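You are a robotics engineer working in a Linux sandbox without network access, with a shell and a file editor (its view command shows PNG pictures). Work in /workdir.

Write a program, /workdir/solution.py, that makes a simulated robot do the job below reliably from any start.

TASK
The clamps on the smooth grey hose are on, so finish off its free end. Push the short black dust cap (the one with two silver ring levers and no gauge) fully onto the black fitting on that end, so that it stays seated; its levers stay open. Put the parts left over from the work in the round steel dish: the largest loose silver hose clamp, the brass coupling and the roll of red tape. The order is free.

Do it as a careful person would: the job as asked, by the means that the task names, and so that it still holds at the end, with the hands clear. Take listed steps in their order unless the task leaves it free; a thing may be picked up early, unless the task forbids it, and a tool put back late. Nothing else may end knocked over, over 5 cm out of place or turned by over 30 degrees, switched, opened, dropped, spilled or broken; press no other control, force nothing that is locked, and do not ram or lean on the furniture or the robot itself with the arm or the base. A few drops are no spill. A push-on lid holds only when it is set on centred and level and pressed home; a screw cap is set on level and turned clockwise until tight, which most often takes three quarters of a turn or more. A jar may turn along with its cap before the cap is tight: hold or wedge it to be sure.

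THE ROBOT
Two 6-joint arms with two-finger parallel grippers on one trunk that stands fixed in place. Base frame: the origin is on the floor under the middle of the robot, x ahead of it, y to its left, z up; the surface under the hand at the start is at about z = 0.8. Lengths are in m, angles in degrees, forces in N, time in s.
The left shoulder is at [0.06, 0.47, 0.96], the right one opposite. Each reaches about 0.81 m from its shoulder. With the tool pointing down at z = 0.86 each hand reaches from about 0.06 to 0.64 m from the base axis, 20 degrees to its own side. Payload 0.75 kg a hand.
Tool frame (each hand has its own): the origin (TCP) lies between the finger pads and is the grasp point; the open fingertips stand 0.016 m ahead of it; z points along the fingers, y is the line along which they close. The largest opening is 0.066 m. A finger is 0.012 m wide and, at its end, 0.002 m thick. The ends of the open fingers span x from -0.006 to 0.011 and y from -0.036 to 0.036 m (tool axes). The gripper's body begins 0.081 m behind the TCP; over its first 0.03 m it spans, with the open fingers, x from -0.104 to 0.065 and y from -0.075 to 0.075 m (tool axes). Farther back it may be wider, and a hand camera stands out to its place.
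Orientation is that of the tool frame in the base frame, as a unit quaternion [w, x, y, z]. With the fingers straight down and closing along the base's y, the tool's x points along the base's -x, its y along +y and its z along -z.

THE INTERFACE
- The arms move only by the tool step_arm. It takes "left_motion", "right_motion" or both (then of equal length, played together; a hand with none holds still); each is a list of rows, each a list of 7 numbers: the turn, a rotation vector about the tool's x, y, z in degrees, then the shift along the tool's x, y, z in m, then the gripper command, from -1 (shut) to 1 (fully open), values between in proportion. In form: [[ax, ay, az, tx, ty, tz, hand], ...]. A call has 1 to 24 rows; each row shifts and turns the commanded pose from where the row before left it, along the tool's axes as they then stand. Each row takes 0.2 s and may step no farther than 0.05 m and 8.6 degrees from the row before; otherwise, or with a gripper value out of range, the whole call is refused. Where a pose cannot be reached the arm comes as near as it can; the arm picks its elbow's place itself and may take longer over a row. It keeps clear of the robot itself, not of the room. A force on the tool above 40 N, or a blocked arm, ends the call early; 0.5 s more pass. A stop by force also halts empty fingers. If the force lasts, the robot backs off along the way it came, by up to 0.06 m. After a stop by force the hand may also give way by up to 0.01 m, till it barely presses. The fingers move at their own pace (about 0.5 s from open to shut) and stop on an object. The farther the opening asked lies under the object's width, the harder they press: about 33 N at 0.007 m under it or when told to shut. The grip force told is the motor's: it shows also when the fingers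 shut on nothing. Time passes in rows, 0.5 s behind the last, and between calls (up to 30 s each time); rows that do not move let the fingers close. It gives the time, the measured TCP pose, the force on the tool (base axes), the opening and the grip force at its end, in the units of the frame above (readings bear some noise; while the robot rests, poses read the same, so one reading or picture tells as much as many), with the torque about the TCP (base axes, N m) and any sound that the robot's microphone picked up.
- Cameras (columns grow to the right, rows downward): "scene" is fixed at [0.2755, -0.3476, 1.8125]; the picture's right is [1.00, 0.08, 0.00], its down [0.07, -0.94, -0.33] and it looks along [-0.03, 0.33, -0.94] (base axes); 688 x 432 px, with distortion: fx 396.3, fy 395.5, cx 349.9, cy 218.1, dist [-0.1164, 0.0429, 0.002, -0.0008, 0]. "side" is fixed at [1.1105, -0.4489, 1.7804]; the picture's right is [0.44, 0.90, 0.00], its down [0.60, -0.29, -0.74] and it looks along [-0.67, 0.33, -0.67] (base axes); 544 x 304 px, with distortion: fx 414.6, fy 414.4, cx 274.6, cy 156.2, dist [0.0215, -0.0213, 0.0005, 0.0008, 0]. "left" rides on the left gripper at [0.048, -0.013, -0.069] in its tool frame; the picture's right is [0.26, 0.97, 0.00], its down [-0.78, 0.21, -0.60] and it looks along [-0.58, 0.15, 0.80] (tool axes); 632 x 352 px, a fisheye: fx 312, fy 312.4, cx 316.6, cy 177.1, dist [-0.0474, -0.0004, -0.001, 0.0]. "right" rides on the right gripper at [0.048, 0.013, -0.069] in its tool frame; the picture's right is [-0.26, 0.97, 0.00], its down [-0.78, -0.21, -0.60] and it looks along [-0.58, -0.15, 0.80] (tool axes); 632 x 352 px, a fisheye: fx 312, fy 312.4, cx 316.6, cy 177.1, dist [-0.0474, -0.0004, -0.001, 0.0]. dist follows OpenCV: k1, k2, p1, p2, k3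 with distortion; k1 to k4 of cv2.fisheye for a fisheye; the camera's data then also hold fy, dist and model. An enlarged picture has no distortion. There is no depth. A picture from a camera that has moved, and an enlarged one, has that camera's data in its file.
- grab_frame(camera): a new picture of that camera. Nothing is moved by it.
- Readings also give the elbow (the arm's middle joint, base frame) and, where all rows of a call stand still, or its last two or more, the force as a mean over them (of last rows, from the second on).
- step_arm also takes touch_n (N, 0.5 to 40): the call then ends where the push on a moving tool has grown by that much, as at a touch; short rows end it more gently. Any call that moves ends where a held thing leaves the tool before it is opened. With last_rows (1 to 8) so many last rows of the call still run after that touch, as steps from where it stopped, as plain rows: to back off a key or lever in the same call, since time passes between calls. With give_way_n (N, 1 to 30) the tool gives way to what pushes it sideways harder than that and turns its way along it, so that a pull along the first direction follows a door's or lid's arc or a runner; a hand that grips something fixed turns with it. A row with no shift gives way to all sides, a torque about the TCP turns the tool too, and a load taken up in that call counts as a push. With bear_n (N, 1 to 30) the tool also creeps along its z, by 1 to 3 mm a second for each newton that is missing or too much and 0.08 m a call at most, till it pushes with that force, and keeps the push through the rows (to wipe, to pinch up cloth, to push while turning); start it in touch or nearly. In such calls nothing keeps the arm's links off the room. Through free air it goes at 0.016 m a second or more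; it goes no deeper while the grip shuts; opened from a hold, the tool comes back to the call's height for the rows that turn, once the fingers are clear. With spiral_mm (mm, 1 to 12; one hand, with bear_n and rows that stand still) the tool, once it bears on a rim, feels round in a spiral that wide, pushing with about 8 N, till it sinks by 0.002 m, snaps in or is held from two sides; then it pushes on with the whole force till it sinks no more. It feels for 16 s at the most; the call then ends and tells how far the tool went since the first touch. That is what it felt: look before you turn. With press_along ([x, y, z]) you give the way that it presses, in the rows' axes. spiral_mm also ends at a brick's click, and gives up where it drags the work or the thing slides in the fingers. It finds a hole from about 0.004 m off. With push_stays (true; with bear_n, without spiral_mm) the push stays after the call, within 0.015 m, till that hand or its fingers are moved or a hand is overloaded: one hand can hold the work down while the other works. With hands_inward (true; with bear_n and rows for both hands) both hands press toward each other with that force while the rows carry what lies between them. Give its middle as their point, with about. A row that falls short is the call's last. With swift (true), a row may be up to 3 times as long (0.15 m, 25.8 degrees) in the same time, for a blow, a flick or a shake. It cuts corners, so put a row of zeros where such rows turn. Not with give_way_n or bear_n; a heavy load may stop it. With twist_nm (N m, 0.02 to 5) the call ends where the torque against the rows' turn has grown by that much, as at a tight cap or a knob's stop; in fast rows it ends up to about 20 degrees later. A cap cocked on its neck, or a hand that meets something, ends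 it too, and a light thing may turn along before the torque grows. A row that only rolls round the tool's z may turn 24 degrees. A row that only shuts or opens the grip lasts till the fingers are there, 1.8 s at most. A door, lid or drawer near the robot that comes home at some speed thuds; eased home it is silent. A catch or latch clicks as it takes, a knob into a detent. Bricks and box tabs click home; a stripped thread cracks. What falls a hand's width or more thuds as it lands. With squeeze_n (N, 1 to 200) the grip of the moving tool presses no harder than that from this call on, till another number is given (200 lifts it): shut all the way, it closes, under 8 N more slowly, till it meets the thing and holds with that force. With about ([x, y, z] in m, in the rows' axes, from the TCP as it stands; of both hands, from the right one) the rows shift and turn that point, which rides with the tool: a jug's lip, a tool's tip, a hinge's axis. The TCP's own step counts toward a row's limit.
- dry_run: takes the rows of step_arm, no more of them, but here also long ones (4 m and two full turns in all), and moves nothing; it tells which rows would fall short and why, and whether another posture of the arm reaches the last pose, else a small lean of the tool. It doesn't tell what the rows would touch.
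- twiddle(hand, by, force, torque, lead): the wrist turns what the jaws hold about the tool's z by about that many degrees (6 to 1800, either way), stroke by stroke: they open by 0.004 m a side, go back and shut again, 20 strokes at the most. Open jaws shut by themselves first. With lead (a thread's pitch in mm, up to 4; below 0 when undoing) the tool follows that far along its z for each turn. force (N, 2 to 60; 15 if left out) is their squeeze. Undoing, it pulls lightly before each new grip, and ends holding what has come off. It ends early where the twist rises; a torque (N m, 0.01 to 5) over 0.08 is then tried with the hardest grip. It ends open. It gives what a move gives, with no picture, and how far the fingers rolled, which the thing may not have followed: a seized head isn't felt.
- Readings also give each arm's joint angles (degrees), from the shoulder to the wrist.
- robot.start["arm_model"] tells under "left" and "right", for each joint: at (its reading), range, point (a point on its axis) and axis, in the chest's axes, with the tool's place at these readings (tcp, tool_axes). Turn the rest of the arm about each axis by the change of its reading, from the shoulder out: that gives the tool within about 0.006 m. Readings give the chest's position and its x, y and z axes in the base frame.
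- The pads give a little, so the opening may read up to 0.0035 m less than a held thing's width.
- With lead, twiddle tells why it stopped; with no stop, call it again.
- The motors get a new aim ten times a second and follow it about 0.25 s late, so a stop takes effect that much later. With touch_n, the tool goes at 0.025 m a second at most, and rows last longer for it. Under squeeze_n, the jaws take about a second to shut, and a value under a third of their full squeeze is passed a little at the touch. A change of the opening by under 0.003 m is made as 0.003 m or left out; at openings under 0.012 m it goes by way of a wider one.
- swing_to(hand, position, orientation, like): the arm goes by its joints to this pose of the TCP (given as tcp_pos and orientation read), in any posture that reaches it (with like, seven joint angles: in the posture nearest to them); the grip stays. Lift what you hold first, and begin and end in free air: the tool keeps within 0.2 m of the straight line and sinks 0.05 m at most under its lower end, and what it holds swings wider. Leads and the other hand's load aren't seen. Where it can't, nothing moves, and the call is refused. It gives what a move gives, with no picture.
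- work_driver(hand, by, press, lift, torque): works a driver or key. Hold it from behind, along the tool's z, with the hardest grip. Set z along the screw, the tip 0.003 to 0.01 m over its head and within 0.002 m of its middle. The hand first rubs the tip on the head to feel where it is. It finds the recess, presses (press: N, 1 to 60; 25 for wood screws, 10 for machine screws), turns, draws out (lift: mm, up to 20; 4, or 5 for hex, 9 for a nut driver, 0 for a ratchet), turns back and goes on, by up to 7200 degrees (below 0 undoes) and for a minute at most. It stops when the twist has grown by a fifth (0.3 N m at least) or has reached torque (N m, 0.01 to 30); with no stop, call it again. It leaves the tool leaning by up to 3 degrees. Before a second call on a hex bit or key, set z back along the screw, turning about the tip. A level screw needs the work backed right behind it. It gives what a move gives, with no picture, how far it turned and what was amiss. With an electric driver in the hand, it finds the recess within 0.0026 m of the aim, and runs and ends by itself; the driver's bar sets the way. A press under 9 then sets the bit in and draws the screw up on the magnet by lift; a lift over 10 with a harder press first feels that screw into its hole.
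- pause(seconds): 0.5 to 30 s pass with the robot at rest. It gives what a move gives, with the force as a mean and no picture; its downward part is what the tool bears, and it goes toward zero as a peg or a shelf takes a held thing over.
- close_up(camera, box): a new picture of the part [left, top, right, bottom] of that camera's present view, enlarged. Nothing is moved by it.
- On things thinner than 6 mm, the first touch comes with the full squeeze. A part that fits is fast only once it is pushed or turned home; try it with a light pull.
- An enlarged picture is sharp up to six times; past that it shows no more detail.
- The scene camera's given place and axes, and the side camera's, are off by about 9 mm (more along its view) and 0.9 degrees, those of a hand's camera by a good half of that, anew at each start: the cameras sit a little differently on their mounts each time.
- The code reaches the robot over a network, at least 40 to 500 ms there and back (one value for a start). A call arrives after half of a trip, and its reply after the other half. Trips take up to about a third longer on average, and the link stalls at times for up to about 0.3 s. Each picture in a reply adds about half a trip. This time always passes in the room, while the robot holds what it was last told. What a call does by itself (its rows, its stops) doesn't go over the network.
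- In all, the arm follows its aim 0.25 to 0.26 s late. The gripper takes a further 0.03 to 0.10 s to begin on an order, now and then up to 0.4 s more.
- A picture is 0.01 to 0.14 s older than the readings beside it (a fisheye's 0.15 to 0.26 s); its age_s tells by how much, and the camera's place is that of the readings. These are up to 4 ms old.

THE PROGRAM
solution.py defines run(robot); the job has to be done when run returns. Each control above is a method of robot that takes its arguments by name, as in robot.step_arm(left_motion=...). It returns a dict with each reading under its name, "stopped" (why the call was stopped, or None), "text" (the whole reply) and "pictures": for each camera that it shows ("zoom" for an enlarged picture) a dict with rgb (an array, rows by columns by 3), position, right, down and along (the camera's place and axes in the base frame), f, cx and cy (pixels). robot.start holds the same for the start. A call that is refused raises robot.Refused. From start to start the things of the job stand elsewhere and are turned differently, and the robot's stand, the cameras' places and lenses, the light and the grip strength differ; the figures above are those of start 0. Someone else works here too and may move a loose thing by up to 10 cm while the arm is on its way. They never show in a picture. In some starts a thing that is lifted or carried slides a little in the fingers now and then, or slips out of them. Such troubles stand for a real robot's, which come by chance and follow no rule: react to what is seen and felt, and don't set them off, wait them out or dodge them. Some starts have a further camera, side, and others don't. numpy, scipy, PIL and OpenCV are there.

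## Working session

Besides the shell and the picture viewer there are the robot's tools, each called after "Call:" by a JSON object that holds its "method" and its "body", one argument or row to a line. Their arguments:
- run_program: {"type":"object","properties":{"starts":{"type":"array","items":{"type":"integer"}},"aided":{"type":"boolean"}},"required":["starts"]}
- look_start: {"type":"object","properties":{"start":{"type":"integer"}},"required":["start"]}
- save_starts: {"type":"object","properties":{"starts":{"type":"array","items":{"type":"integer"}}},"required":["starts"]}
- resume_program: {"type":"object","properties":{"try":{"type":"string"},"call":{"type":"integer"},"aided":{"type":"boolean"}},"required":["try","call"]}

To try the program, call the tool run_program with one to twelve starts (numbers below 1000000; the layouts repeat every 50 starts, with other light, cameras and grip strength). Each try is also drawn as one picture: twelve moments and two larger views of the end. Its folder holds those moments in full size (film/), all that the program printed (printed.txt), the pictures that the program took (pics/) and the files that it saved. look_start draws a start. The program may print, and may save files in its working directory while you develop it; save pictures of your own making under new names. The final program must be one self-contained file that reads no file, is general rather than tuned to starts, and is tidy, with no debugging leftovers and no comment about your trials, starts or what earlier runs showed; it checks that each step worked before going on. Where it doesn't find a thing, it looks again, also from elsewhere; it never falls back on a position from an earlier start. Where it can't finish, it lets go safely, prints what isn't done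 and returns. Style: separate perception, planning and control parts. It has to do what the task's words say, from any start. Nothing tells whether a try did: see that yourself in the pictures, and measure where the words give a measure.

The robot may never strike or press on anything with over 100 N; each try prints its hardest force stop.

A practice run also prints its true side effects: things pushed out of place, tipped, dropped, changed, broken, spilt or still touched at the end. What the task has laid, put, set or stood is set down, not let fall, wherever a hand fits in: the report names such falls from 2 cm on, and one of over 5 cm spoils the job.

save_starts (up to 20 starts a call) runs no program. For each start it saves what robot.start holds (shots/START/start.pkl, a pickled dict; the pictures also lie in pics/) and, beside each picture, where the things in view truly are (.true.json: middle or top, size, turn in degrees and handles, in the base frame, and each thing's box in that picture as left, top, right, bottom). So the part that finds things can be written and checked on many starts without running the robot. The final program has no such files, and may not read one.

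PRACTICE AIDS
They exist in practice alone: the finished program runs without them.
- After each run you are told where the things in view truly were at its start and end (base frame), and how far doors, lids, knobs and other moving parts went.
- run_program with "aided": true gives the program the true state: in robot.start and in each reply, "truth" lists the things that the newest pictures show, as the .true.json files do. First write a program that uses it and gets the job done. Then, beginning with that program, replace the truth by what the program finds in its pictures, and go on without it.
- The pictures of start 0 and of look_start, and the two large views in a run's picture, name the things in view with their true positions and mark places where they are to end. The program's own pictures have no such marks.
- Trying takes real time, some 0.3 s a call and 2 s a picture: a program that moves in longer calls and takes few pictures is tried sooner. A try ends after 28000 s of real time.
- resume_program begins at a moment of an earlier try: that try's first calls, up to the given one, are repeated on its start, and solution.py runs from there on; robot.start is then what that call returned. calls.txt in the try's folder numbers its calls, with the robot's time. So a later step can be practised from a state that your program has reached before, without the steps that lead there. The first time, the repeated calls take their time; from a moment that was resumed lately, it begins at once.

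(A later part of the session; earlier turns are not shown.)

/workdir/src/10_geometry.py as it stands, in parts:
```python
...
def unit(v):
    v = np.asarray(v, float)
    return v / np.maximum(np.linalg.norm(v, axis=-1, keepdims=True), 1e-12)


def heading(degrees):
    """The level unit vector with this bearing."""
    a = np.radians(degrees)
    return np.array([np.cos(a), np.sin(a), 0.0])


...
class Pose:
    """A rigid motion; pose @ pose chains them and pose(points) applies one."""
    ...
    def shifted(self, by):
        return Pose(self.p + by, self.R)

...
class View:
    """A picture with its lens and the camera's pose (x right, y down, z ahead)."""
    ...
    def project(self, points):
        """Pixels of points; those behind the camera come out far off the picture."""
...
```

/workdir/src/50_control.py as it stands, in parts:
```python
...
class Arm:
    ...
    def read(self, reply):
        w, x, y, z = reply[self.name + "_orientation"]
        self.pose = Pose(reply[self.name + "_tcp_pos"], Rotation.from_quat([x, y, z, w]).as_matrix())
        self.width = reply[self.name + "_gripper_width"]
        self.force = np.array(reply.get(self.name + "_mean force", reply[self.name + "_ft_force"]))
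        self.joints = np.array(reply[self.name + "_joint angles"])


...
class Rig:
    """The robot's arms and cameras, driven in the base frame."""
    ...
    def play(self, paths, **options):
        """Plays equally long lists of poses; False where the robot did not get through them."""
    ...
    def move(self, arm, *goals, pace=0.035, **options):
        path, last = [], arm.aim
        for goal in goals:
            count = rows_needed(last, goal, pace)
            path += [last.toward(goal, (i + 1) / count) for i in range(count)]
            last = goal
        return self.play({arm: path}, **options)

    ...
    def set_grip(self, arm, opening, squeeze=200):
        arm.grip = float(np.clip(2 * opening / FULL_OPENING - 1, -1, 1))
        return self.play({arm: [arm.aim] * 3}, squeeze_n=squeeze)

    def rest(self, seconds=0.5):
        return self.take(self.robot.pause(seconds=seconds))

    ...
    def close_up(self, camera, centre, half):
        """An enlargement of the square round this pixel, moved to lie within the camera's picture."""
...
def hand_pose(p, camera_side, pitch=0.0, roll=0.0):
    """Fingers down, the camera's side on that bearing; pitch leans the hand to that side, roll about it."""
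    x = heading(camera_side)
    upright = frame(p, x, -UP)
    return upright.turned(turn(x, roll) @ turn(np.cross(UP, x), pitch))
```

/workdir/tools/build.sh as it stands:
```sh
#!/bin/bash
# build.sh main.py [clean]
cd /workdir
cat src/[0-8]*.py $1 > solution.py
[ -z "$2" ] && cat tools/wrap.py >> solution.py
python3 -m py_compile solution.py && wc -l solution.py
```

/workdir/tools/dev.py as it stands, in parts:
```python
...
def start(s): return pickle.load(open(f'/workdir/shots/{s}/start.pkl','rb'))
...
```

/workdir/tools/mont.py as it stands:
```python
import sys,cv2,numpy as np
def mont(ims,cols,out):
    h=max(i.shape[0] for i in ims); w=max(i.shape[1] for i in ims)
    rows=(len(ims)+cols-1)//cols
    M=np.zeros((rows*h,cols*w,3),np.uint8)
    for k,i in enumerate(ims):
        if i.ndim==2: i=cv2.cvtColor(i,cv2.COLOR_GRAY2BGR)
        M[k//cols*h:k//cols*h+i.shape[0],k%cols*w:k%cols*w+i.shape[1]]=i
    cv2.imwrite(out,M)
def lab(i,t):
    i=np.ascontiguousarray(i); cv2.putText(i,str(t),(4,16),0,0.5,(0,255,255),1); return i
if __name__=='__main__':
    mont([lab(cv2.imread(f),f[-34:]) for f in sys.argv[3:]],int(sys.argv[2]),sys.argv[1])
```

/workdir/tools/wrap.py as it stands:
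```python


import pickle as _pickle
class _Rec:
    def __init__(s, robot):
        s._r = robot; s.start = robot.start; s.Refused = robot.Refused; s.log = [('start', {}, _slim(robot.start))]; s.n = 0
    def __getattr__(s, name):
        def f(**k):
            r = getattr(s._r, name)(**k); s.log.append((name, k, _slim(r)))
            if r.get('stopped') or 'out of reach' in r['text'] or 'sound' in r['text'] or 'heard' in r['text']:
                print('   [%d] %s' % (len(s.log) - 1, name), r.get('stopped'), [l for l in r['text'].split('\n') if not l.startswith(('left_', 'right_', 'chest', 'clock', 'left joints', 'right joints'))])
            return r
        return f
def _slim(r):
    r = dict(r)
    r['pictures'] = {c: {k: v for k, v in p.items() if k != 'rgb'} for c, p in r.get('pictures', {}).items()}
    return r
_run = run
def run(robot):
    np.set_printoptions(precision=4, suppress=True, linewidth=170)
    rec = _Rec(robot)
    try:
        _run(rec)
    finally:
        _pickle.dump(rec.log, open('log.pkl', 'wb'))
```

Call:
{"method": "run_program", "body": {
  "starts": [3],
  "aided": true
}}

```text
start 3: the program ran to its end; ended at 118 s after 134 calls; force stops 1, the hardest at 40 N; side effects: none; picture: runs/005_start3/film.png
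truly, at the start (base frame, m): wide hose clamp middle [0.402, 0.062, 0.805], turned -176.0 degrees; steel parts dish middle [0.322, 0.229, 0.821], turned 62.0 degrees; cam adapter middle [0.478, -0.331, 0.817], turned -132.0 degrees; brass coupling middle [0.301, 0.01, 0.814], turned -174.0 degrees; insulating tape middle [0.258, -0.105, 0.809], turned -96.0 degrees; wide clamp screw middle [0.382, 0.048, 0.805], turned to -0.0 degrees (shut 0.0, open 720.0); dust cap first cam lever middle [0.341, -0.036, 0.818], turned to 125.0 degrees (shut 0.0, open 125.0); dust cap middle [0.369, -0.07, 0.818], turned 90.0 degrees; dust cap second cam lever middle [0.341, -0.104, 0.818], turned to 125.0 degrees (shut 0.0, open 125.0); gauge coupler first cam lever middle [0.509, 0.191, 0.818], turned to 0.0 degrees (shut 0.0, open 125.0); nut driver middle [0.528, -0.028, 0.816], turned 94.0 degrees; test valve lever middle [0.516, 0.265, 0.845], turned to 0.0 degrees (shut 0.0, open 90.0); gauge coupler middle [0.532, 0.24, 0.827], turned -177.0 degrees; gauge coupler second cam lever middle [0.56, 0.193, 0.818], turned to 0.0 degrees (shut 0.0, open 125.0); rear clamp screw middle [0.484, -0.359, 0.827], turned to 0.0 degrees (shut 0.0, open 1980.0); hose clamp middle [0.622, 0.31, 0.809], turned -170.0 degrees
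truly, at the end (base frame, m): wide hose clamp middle [0.402, 0.062, 0.805], turned -176.0 degrees; steel parts dish middle [0.322, 0.229, 0.821], turned 62.0 degrees; cam adapter middle [0.478, -0.331, 0.817], turned -132.0 degrees; brass coupling middle [0.301, 0.01, 0.814], turned -174.0 degrees; insulating tape middle [0.258, -0.105, 0.809], turned -96.0 degrees; front clamp screw middle [0.478, -0.341, 0.805], turned to 0.0 degrees (shut 0.0, open 720.0); rear clamp screw middle [0.484, -0.359, 0.827], turned to 0.0 degrees (shut 0.0, open 1980.0); outlet hose middle [0.608, -0.318, 0.847]; timber offcut middle [0.64, -0.314, 0.818], turned 90.0 degrees; dust cap second cam lever middle [0.341, -0.104, 0.818], turned to 125.0 degrees (shut 0.0, open 125.0); pump outlet clamp screw middle [0.634, -0.206, 0.855], turned to 630.0 degrees (shut 0.0, open 720.0); dust cap middle [0.369, -0.07, 0.818], turned 90.0 degrees; test valve lever middle [0.516, 0.265, 0.845], turned to 0.0 degrees (shut 0.0, open 90.0); dust cap first cam lever middle [0.341, -0.036, 0.818], turned to 125.0 degrees (shut 0.0, open 125.0); gauge coupler middle [0.532, 0.24, 0.827], turned -177.0 degrees; gauge coupler first cam lever middle [0.509, 0.191, 0.818], turned to 0.0 degrees (shut 0.0, open 125.0)
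truly, parts that move: wide clamp screw turns from 0 (shut) to 720 (open) degrees: -0 at the start, -0 to -0 on the way, -0 at the end; dust cap first cam lever turns from 0 (shut) to 125 (open) degrees: 125 at the start, 125 to 125 on the way, 125 at the end; dust cap second cam lever turns from 0 (shut) to 125 (open) degrees: 125 at the start, 125 to 125 on the way, 125 at the end; gauge coupler first cam lever turns from 0 (shut) to 125 (open) degrees: 0 at the start, 0 to 0 on the way, 0 at the end; test valve lever turns from 0 (shut) to 90 (open) degrees: 0 at the start, 0 to 0 on the way, 0 at the end; gauge coupler second cam lever turns from 0 (shut) to 125 (open) degrees: 0 at the start, 0 to 0 on the way, 0 at the end; rear clamp screw turns from 0 (shut) to 1980 (open) degrees: 0 at the start, 0 to 0 on the way, 0 at the end; pump outlet clamp screw turns from 0 (shut) to 720 (open) degrees: 630 at the start, 630 to 630 on the way, 630 at the end
right True [-3.7 -5.2  4.8] [-0.7 -1.8 -6.2] 0.7426277836023439 [ 6.89 10.21  0.6 ] [54.  33.9  0.  78.5  0.2 68.4 53.8]
right True [ -1.8  -1.8 -18.1] [0.8 0.2 1.1] 0.6582711486713462 [10.19 15.35 -1.81] [54.1 30.9  0.  76.2 -0.1 72.3 54.2]
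right True [-0.3 -0.1  3.5] [0.3 0.3 0. ] 0.3032258504587508 [-6.3  -7.87  2.92] [ 53.6  38.4   0.   67.2   0.2  74.4 143.6]
right True [ -2.2442  -0.9791 -11.7   ] [-0.1442 -0.2791  0.3   ] 0.4167986234924083 [11.29 15.59 -2.19] [52.4 30.8  0.  80.6  0.  68.3  2.2]
right True [2.5205 1.3    3.3385] [-0.7795  1.3    -0.3615] 0.4513659234126331 [-3.25 -5.5   3.58] [ 68.1  26.    0.   98.9 -37.8  49.3  91.4]
right True [0.8205 0.6    1.5385] [-1.3795 -2.5    -8.7615] 0.9982027108945377 [ 0.58  0.77 -8.05] [ 43.4  56.5   0.   39.9  21.  106.3  45.6]
right True [-0.5  4.  -8.8] [0.4 0.  5.7] 0.7337339614178129 [-7.41 -6.8  -6.48] [38.4 14.7  0.  80.9  0.  83.7 38.4]
right True [-0.6899  5.      6.3   ] [ 0.3101 -0.7    -1.    ] 0.5574755241148432 [-1.31  0.01  4.8 ] [25.5 22.4  0.  95.2  0.4 62.5 67.7]
right True [-0.8803  1.6    -4.1615] [ 0.0197 -0.6    -0.3615] 0.3268558867432814 [ 7.8   6.59 -6.09] [ 40.6  21.2   0.  109.1 -38.9  52.5 107.3]
right True [-0.4     1.5895  3.4891] [ 0.4    -0.2105 -0.9109] 0.260362349546984 [-0.62 -0.88  1.43] [ 32.   34.8   0.   79.6 -17.5  77.2 127.4]
right True [-0.5386  1.7083  1.0891] [-0.3386 -1.3917 -3.9109] 0.3982023620275393 [17.08  7.78 -0.05] [ 24.6  47.    0.   57.8  -7.9  94.1 157.2]
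   [122] step_arm None ['right hand out of reach, approached as far as the arm can: row 3 (row 3: joint 2 at its end (1 is at the shoulder); short by 0.006 m and 4.0 degrees)']
   [123] step_arm stopped in row 2 (right hand): the force on the tool passed its limit at 40 N (the readings are from after the stop); the commanded pose is now the measured one ['right hand out of reach, approached as far as the arm can: row 1 (row 1: joint 2, 5 at its end (1 is at the shoulder); short by 0.007 m and 5.0 degrees)', 'stops so far: 1, the hardest at 40 N', 'stopped in row 2 (right hand): the force on the tool passed its limit at 40 N (the readings are from after the stop); the commanded pose is now the measured one']
right False [-6.9804 -3.7757 14.9513] [ 0.7196 -1.6757 20.8513] 13.843887405595316 [ 2.56  0.96 -4.17] [ 27.   67.6   0.   19.7 -13.9 121.  154. ]
right True [-1.2106  2.1     4.2891] [ 0.4894  0.3    -0.1109] 0.29560605958465486 [-8.88 -5.46  2.4 ] [ 24.2   9.3   0.  122.   -3.6  28.8   7.1]
```

```bash
cd /workdir; ls runs/005_start3/pics | grep png | tr '\n' ' '; python3 - <<'E'
exec(open('/workdir/tools/dev.py').read())
fs=sorted(glob.glob('runs/005_start3/pics/*zoom.png'))
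def g(f):
    im=cv2.imread(f); return lab(cv2.resize((255*(im/255.)**0.7).astype(np.uint8),(500,500),interpolation=cv2.INTER_AREA),f[-12:])
mont([g(f) for f in fs],4,'v/a.png')
fs=sorted(glob.glob('runs/005_start3/pics/*right.png'))[1:5]+sorted(glob.glob('runs/005_start3/pics/*left.png'))[1:5]
mont([lab((255*(cv2.imread(f)/255.)**0.6).astype(np.uint8),f[-13:]) for f in [fs[i] for i in (0,1,3,4,6,7)]],3,'v/b.png')
E
```

```text
000_left.png 000_right.png 000_scene.png 000_side.png 011_zoom.png 019_zoom.png 031_right.png 032_left.png 037_right.png 038_left.png 042_right.png 043_left.png 048_right.png 049_left.png 060_right.png 061_zoom.png 069_right.png 070_zoom.png 076_right.png 077_zoom.png 082_right.png 083_zoom.png 091_right.png 092_zoom.png 100_right.png 101_zoom.png 113_right.png 114_zoom.png 120_right.png 121_zoom.png 129_right.png 130_zoom.png 138_right.png 139_zoom.png 143_right.png 144_zoom.png 152_right.png 153_zoom.png 
```

View /workdir/v/a.png

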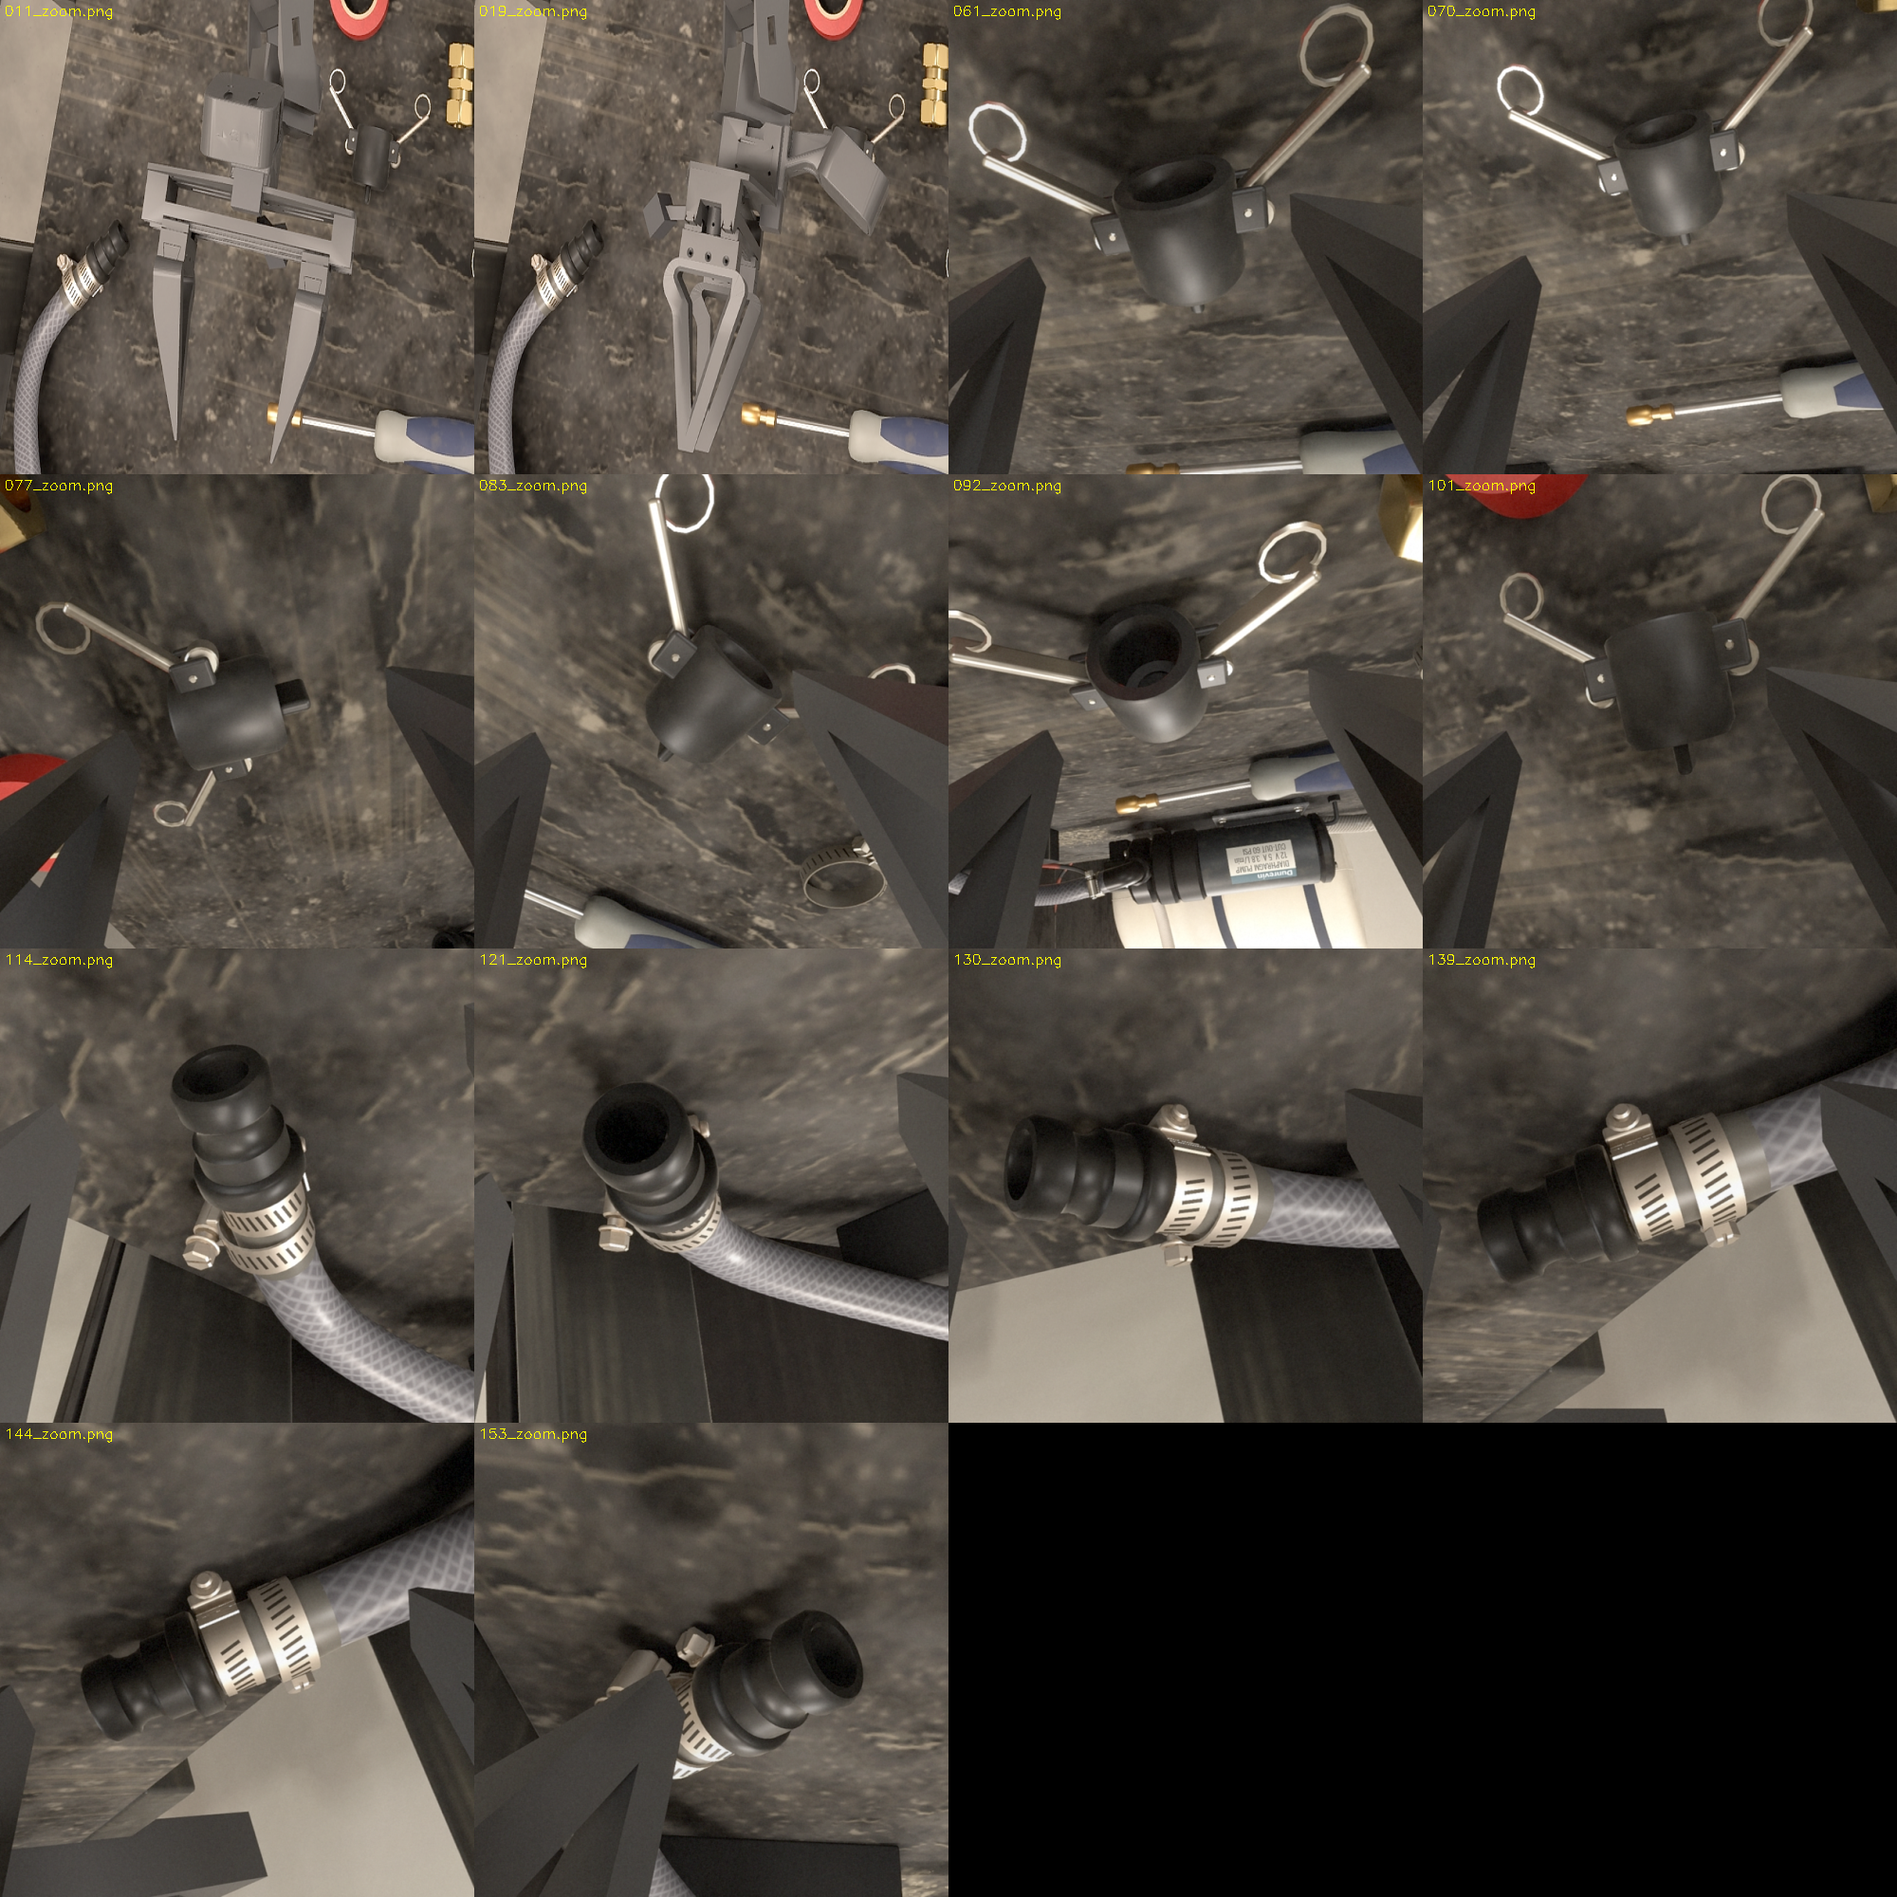

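View /workdir/v/b.png

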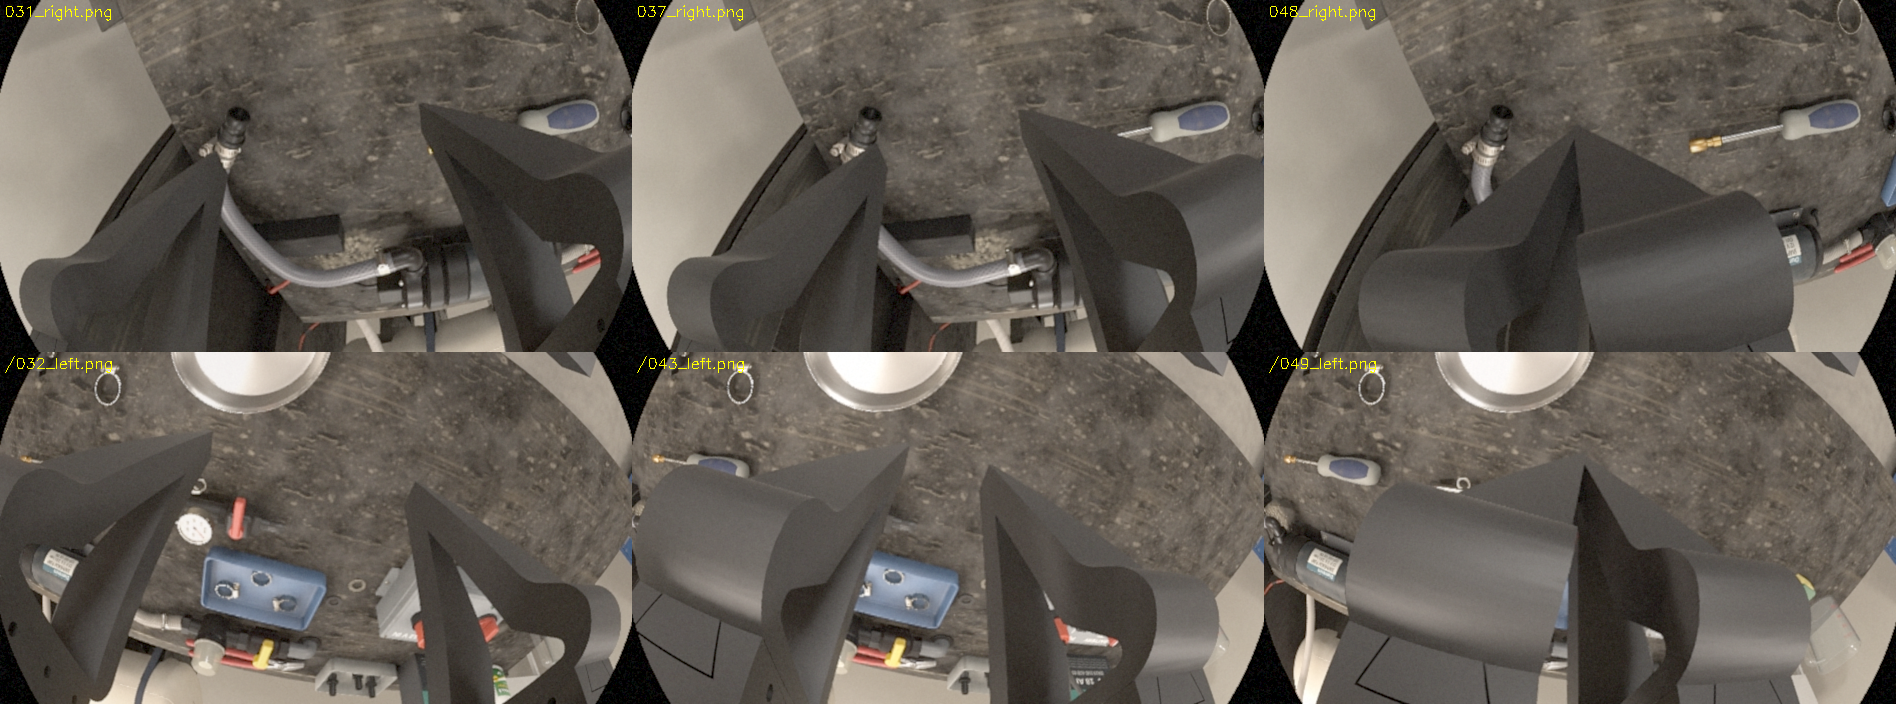

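```bash
cd /workdir; cat > exp/e2.py <<'E'
def run(robot):
    rig=Rig(robot); L,R=rig.left,rig.right
    T={t['name']:t for t in robot.start['truth']}
    cap=np.array(T['dust cap']['centre']); ad=cap+[0.109,-0.261,-0.001]
    sc=View(robot.start['pictures']['scene'])
    def show(t):
        rig.rest(); r=robot.grab_frame(camera='right'); T={t['name']:t for t in r['truth']}; a=T.get('cam adapter',{})
        print(t,R.pose.p,(R.pose.p-R.aim.p)*1000,R.force,rig.reply['right_torque'],R.width,a.get('centre'),a.get('yaw'),a.get('tilt'))
        rig.close_up('scene',sc.project(ad+[0.07,0.08,0.04]),100)
    # small steps
    G=hand_pose([0.42,-0.12,0.95],120,45); rig.move(L,hand_pose([0.40,0.1,1.0],120,45)); rig.move(R,hand_pose([0.35,-0.33,1.0],150)); rig.move(L,G)
    def e(t): print(t,(L.pose.p-G.p)*1000,'aim',(L.aim.p-G.p)*1000,L.force)
    e('arrive')
    for i in range(4): rig.play({L:[L.aim]}); e('zero')
    for i in range(2): rig.play({L:[L.aim]*5}); e('zero5')
    for d in [[0,0,1],[1,1,0]]:
      for s in [1,1,1,1,1,-1,-1,-1,-1,-1,-1,-1]:
        rig.move(L,L.aim.shifted(unit(d)*s*0.0015)); e('step')
    rig.move(L,hand_pose([0.35,0.2,1.05],150))
    a=heading(138); P=hand_pose(ad-0.008*a+[0,0,0.006],150,0,15)
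    print(P.R[:,2])
    if P.R[1,2]>0: P=hand_pose(ad-0.008*a+[0,0,0.006],150,0,-15)
    rig.set_grip(R,0.055)
    rig.move(R,P@Pose([0,0,-0.07])); rig.move(R,P@Pose([0,0,-0.03]),pace=0.015); show('above')
    rig.move(R,P,pace=0.008); show('down')
    rig.set_grip(R,0); show('shut')
    rig.move(R,P.shifted([0,0,0.04]),pace=0.01); show('lift')
    for d,yaw in [([-0.01,0.05,0.05],145),([-0.015,0.1,0.06],140),([-0.02,0.14,0.06],138),([-0.03,0.17,0.06],138)]:
        rig.move(R,hand_pose(P.p+d,yaw),pace=0.012); show('carry')
    rig.move(R,hand_pose(P.p+[-0.015,0.1,0.05],140),hand_pose(P.p+[-0.015,0.1,0.003],140),pace=0.012); show('lower')
    rig.set_grip(R,0.045); show('open'); rig.move(R,R.aim.shifted([0,0,0.08]),pace=0.015); show('up')
E
tools/build.sh exp/e2.py
```

```text
319 solution.py
```

Call:
{"method": "run_program", "body": {
  "starts": [7],
  "aided": true
}}

```text
start 7: the program ran to its end; ended at 73 s after 80 calls; force stops 0; side effects: none; picture: runs/006_start7/film.png
truly, at the start (base frame, m): wide hose clamp middle [0.449, -0.012, 0.805], turned -118.0 degrees; steel parts dish middle [0.395, 0.239, 0.821], turned 64.0 degrees; cam adapter middle [0.478, -0.331, 0.817], turned -132.0 degrees; brass coupling middle [0.306, 0.005, 0.814], turned 116.0 degrees; insulating tape middle [0.257, -0.182, 0.809], turned 2.0 degrees; dust cap second cam lever middle [0.341, -0.105, 0.818], turned to 125.0 degrees (shut 0.0, open 125.0); dust cap first cam lever middle [0.341, -0.036, 0.818], turned to 125.0 degrees (shut 0.0, open 125.0); dust cap middle [0.37, -0.07, 0.818], turned 90.0 degrees; wide clamp screw middle [0.45, -0.035, 0.805], turned to -0.0 degrees (shut 0.0, open 720.0); rear clamp screw middle [0.484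, -0.359, 0.827], turned to 0.0 degrees (shut 0.0, open 1980.0); nut driver middle [0.528, -0.028, 0.816], turned 94.0 degrees; gauge coupler first cam lever middle [0.509, 0.191, 0.818], turned to 0.0 degrees (shut 0.0, open 125.0); test valve lever middle [0.516, 0.265, 0.845], turned to 0.0 degrees (shut 0.0, open 90.0); gauge coupler middle [0.532, 0.24, 0.827], turned -177.0 degrees; gauge coupler second cam lever middle [0.56, 0.193, 0.818], turned to 0.0 degrees (shut 0.0, open 125.0); outlet hose middle [0.608, -0.318, 0.847]
truly, at the end (base frame, m): wide hose clamp middle [0.449, -0.012, 0.805], turned -118.0 degrees; steel parts dish middle [0.395, 0.239, 0.821], turned 64.0 degrees; cam adapter middle [0.48, -0.342, 0.817], turned -128.0 degrees; brass coupling middle [0.306, 0.005, 0.814], turned 116.0 degrees; insulating tape middle [0.257, -0.182, 0.809], turned 2.0 degrees; rear clamp screw middle [0.488, -0.37, 0.828], turned to 0.0 degrees (shut 0.0, open 1980.0); pump outlet clamp screw middle [0.634, -0.206, 0.855], turned to 630.0 degrees (shut 0.0, open 720.0); outlet hose middle [0.61, -0.321, 0.848]; dust cap second cam lever middle [0.341, -0.105, 0.818], turned to 125.0 degrees (shut 0.0, open 125.0); timber offcut middle [0.641, -0.314, 0.818], turned 90.0 degrees; dust cap middle [0.37, -0.07, 0.818], turned 90.0 degrees; wide clamp screw middle [0.45, -0.035, 0.805], turned to -0.0 degrees (shut 0.0, open 720.0); dust cap first cam lever middle [0.341, -0.036, 0.818], turned to 125.0 degrees (shut 0.0, open 125.0); test valve lever middle [0.516, 0.265, 0.845], turned to 0.0 degrees (shut 0.0, open 90.0); nut driver middle [0.528, -0.028, 0.816], turned 94.0 degrees; gauge coupler first cam lever middle [0.509, 0.191, 0.818], turned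 to 0.0 degrees (shut 0.0, open 125.0)
truly, parts that move: dust cap second cam lever turns from 0 (shut) to 125 (open) degrees: 125 at the start, 125 to 125 on the way, 125 at the end; dust cap first cam lever turns from 0 (shut) to 125 (open) degrees: 125 at the start, 125 to 125 on the way, 125 at the end; wide clamp screw turns from 0 (shut) to 720 (open) degrees: -0 at the start, -0 to -0 on the way, -0 at the end; rear clamp screw turns from 0 (shut) to 1980 (open) degrees: 0 at the start, 0 to 0 on the way, 0 at the end; gauge coupler first cam lever turns from 0 (shut) to 125 (open) degrees: 0 at the start, 0 to 0 on the way, 0 at the end; test valve lever turns from 0 (shut) to 90 (open) degrees: 0 at the start, 0 to 0 on the way, 0 at the end; gauge coupler second cam lever turns from 0 (shut) to 125 (open) degrees: 0 at the start, 0 to 0 on the way, 0 at the end; pump inlet clamp screw turns from 0 (shut) to 720 (open) degrees: 630 at the start, 630 to 630 on the way, 630 at the end
6 0.4 6.4] aim [ 1.0607  1.0607 -3.    ] [ 3.  -5.4  6. ]
step [1.6 0.7 5.1] aim [ 2.1213  2.1213 -3.    ] [ 3.6 -5.6  7.4]
step [2.3 2.5 2.6] aim [ 3.182  3.182 -3.   ] [ 3.6 -8.5  6.1]
step [3.2 3.1 2.7] aim [ 4.2426  4.2426 -3.    ] [ 3.7 -7.1  4.6]
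step [4.  4.3 0.4] aim [ 5.3033  5.3033 -3.    ] [ 5.7 -9.8  6.2]
step [ 4.2  4.5 -0.4] aim [ 4.2426  4.2426 -3.    ] [ 3.4 -6.2  4. ]
step [ 4.4  4.6 -0.4] aim [ 3.182  3.182 -3.   ] [ 4.9 -5.1  3.7]
step [ 4.   4.3 -0.4] aim [ 2.1213  2.1213 -3.    ] [-5.5 10.7 -0.2]
step [ 2.3  3.5 -0.3] aim [ 1.0607  1.0607 -3.    ] [-10.8  18.3  -1.4]
step [1.8 3.  0. ] aim [ 0.  0. -3.] [-13.7  24.7  -3. ]
step [1.3 1.6 0. ] aim [-1.0607 -1.0607 -3.    ] [-15.1  25.1  -3.9]
step [ 0.  -0.5  0. ] aim [-2.1213 -2.1213 -3.    ] [-14.3  26.1  -3.1]
[-0.1294 -0.2241 -0.9659]
above [ 0.4907 -0.3263  0.8587] [1.8726 3.3287 6.7222] [4.17 2.35 5.95] [-0.07, 0.39, -0.05] 0.0549 [0.478, -0.331, 0.817] -132.0 87
down [ 0.4857 -0.3327  0.829 ] [0.7548 3.653  6.    ] [4.22 2.22 5.56] [-0.05, 0.4, -0.07] 0.0549 [0.478, -0.331, 0.817] -132.0 87
shut [ 0.4857 -0.3328  0.8288] [0.7548 3.553  5.8   ] [7.39 3.7  7.8 ] [-0.09, 0.41, -0.08] 0.0288 [0.477, -0.334, 0.817] -130.0 87
lift [ 0.4795 -0.3364  0.8464] [ -5.4452  -0.047  -16.6   ] [ -0.57   0.14 -10.57] [0.08, -0.37, 0.16] 0.0288 [0.47, -0.338, 0.835] -129.0 87
carry [ 0.4731 -0.2924  0.8596] [ -1.8452  -6.047  -13.4   ] [18.03  4.66 -4.98] [-0.41, 0.47, -0.16] 0.0288 [0.463, -0.289, 0.846] -142.0 68
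carry [ 0.469  -0.2459  0.8815] [-0.9452 -9.547  -1.5   ] [-17.98 -15.57  -3.93] [0.08, -0.07, -0.51] 0.0288 [0.459, -0.241, 0.868] -151.0 61
carry [ 0.4684 -0.2105  0.8812] [  3.4548 -14.147   -1.8   ] [-17.85 -19.84  -4.08] [-0.02, -0.09, -0.57] 0.0291 [0.459, -0.205, 0.868] -155.0 61
carry [ 0.4637 -0.1867  0.8812] [  8.7548 -20.347   -1.8   ] [-14.39 -23.47  -3.7 ] [0.09, -0.07, -0.64] 0.0291 [0.454, -0.182, 0.867] -156.0 62
lower [ 0.4741 -0.2395  0.837 ] [ 4.1548 -3.147  11.    ] [ 2.5  -0.57 13.82] [-0.68, 0.58, -0.49] 0.0295 [0.465, -0.234, 0.822] -153.0 74
   [73] step_arm None ["right hand out of reach, approached as far as the arm can: row 1 (row 1: the arm can't take that pose from this posture; short by 0.0 m and 3.0 degrees)"]
open [ 0.4747 -0.2438  0.8372] [0. 0. 0.] [ 0.08 -1.24  1.02] [-0.13, 0.39, -0.06] 0.0456 [0.48, -0.279, 0.817] -152.0 85
up [ 0.4664 -0.2398  0.892 ] [ -8.3   4.  -25.2] [-1.33 -1.27 -9.16] [0.21, -0.33, 0.03] 0.0453 [0.48, -0.342, 0.817] -128.0 88
```

```bash
cd /workdir; head -24 runs/006_start7/printed.txt; cat >> tools/dev.py <<'E'
def gam(im,g=0.7): return (255*(im/255.)**g).astype(np.uint8)
def sheet(fs,cols,size,out='/workdir/v/a.png',g=0.7):
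    ims=[]
    for f in fs:
        im=cv2.imread(f); k=size/im.shape[1]
        ims.append(lab(cv2.resize(gam(im,g),None,fx=k,fy=k,interpolation=cv2.INTER_AREA),f.split('/')[-3][-9:]+' '+f.split('/')[-1][:-4]))
    mont(ims,cols,out)
E
python3 - <<'E'
exec(open('/workdir/tools/dev.py').read())
z=sorted(glob.glob('runs/006_start7/pics/*zoom.png')); r=sorted(glob.glob('runs/006_start7/pics/*right.png'))[1:]
ims=[]
for i in [2,4,5,7]: ims.append(np.hstack([cv2.resize(gam(cv2.imread(z[i])),(352,352),interpolation=cv2.INTER_AREA),gam(cv2.imread(r[i]))[:,100:530]]))
mont(ims,2,'v/a.png')
E
```

```text
arrive [-0.4  3.4  4.7] aim [0. 0. 0.] [-15.   23.3  -3.7]
zero [0.  2.7 4.7] aim [0. 0. 0.] [-15.01  25.04  -3.3 ]
zero [0.  2.7 4.7] aim [0. 0. 0.] [-14.5   25.22  -3.29]
zero [0.  2.7 4.7] aim [0. 0. 0.] [-14.9   25.16  -3.38]
zero [0.  2.7 4.7] aim [0. 0. 0.] [-14.72  24.98  -3.33]
zero5 [0.  2.7 4.8] aim [0. 0. 0.] [-14.94  24.96  -3.63]
zero5 [0.  2.7 4.8] aim [0. 0. 0.] [-14.87  25.05  -3.39]
step [0.7 2.  6. ] aim [0.  0.  1.5] [-15.2  24.6  -3.8]
step [0.6 2.1 6.7] aim [0. 0. 3.] [-15.2  24.1  -2.6]
step [0.8 2.1 8. ] aim [0.  0.  4.5] [-14.4  24.3  -3.7]
step [0.8 1.8 9. ] aim [0. 0. 6.] [-15.1  24.3  -3.8]
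step [0.8 1.8 9. ] aim [0.  0.  7.5] [-7.2 13.3 -2.4]
step [0.8 1.8 9. ] aim [0. 0. 6.] [-5.4  9.3 -0.2]
step [0.8 1.8 9. ] aim [0.  0.  4.5] [-10.1  16.2  -0.8]
step [1.  1.5 9.3] aim [0. 0. 3.] [-5.2  8.3  2.6]
step [ 1.4  0.9 10. ] aim [0.  0.  1.5] [0.6 0.6 4.9]
step [1.5 0.5 8.3] aim [0. 0. 0.] [-0.6  2.3  5. ]
step [1.6 0.4 7.6] aim [ 0.   0.  -1.5] [ 3.7 -5.6  6.2]
step [1.6 0.4 6.4] aim [ 0.  0. -3.] [ 2.2 -5.   5.4]
step [1.6 0.4 6.4] aim [ 1.0607  1.0607 -3.    ] [ 3.  -5.4  6. ]
step [1.6 0.7 5.1] aim [ 2.1213  2.1213 -3.    ] [ 3.6 -5.6  7.4]
step [2.3 2.5 2.6] aim [ 3.182  3.182 -3.   ] [ 3.6 -8.5  6.1]
step [3.2 3.1 2.7] aim [ 4.2426  4.2426 -3.    ] [ 3.7 -7.1  4.6]
step [4.  4.3 0.4] aim [ 5.3033  5.3033 -3.    ] [ 5.7 -9.8  6.2]
```

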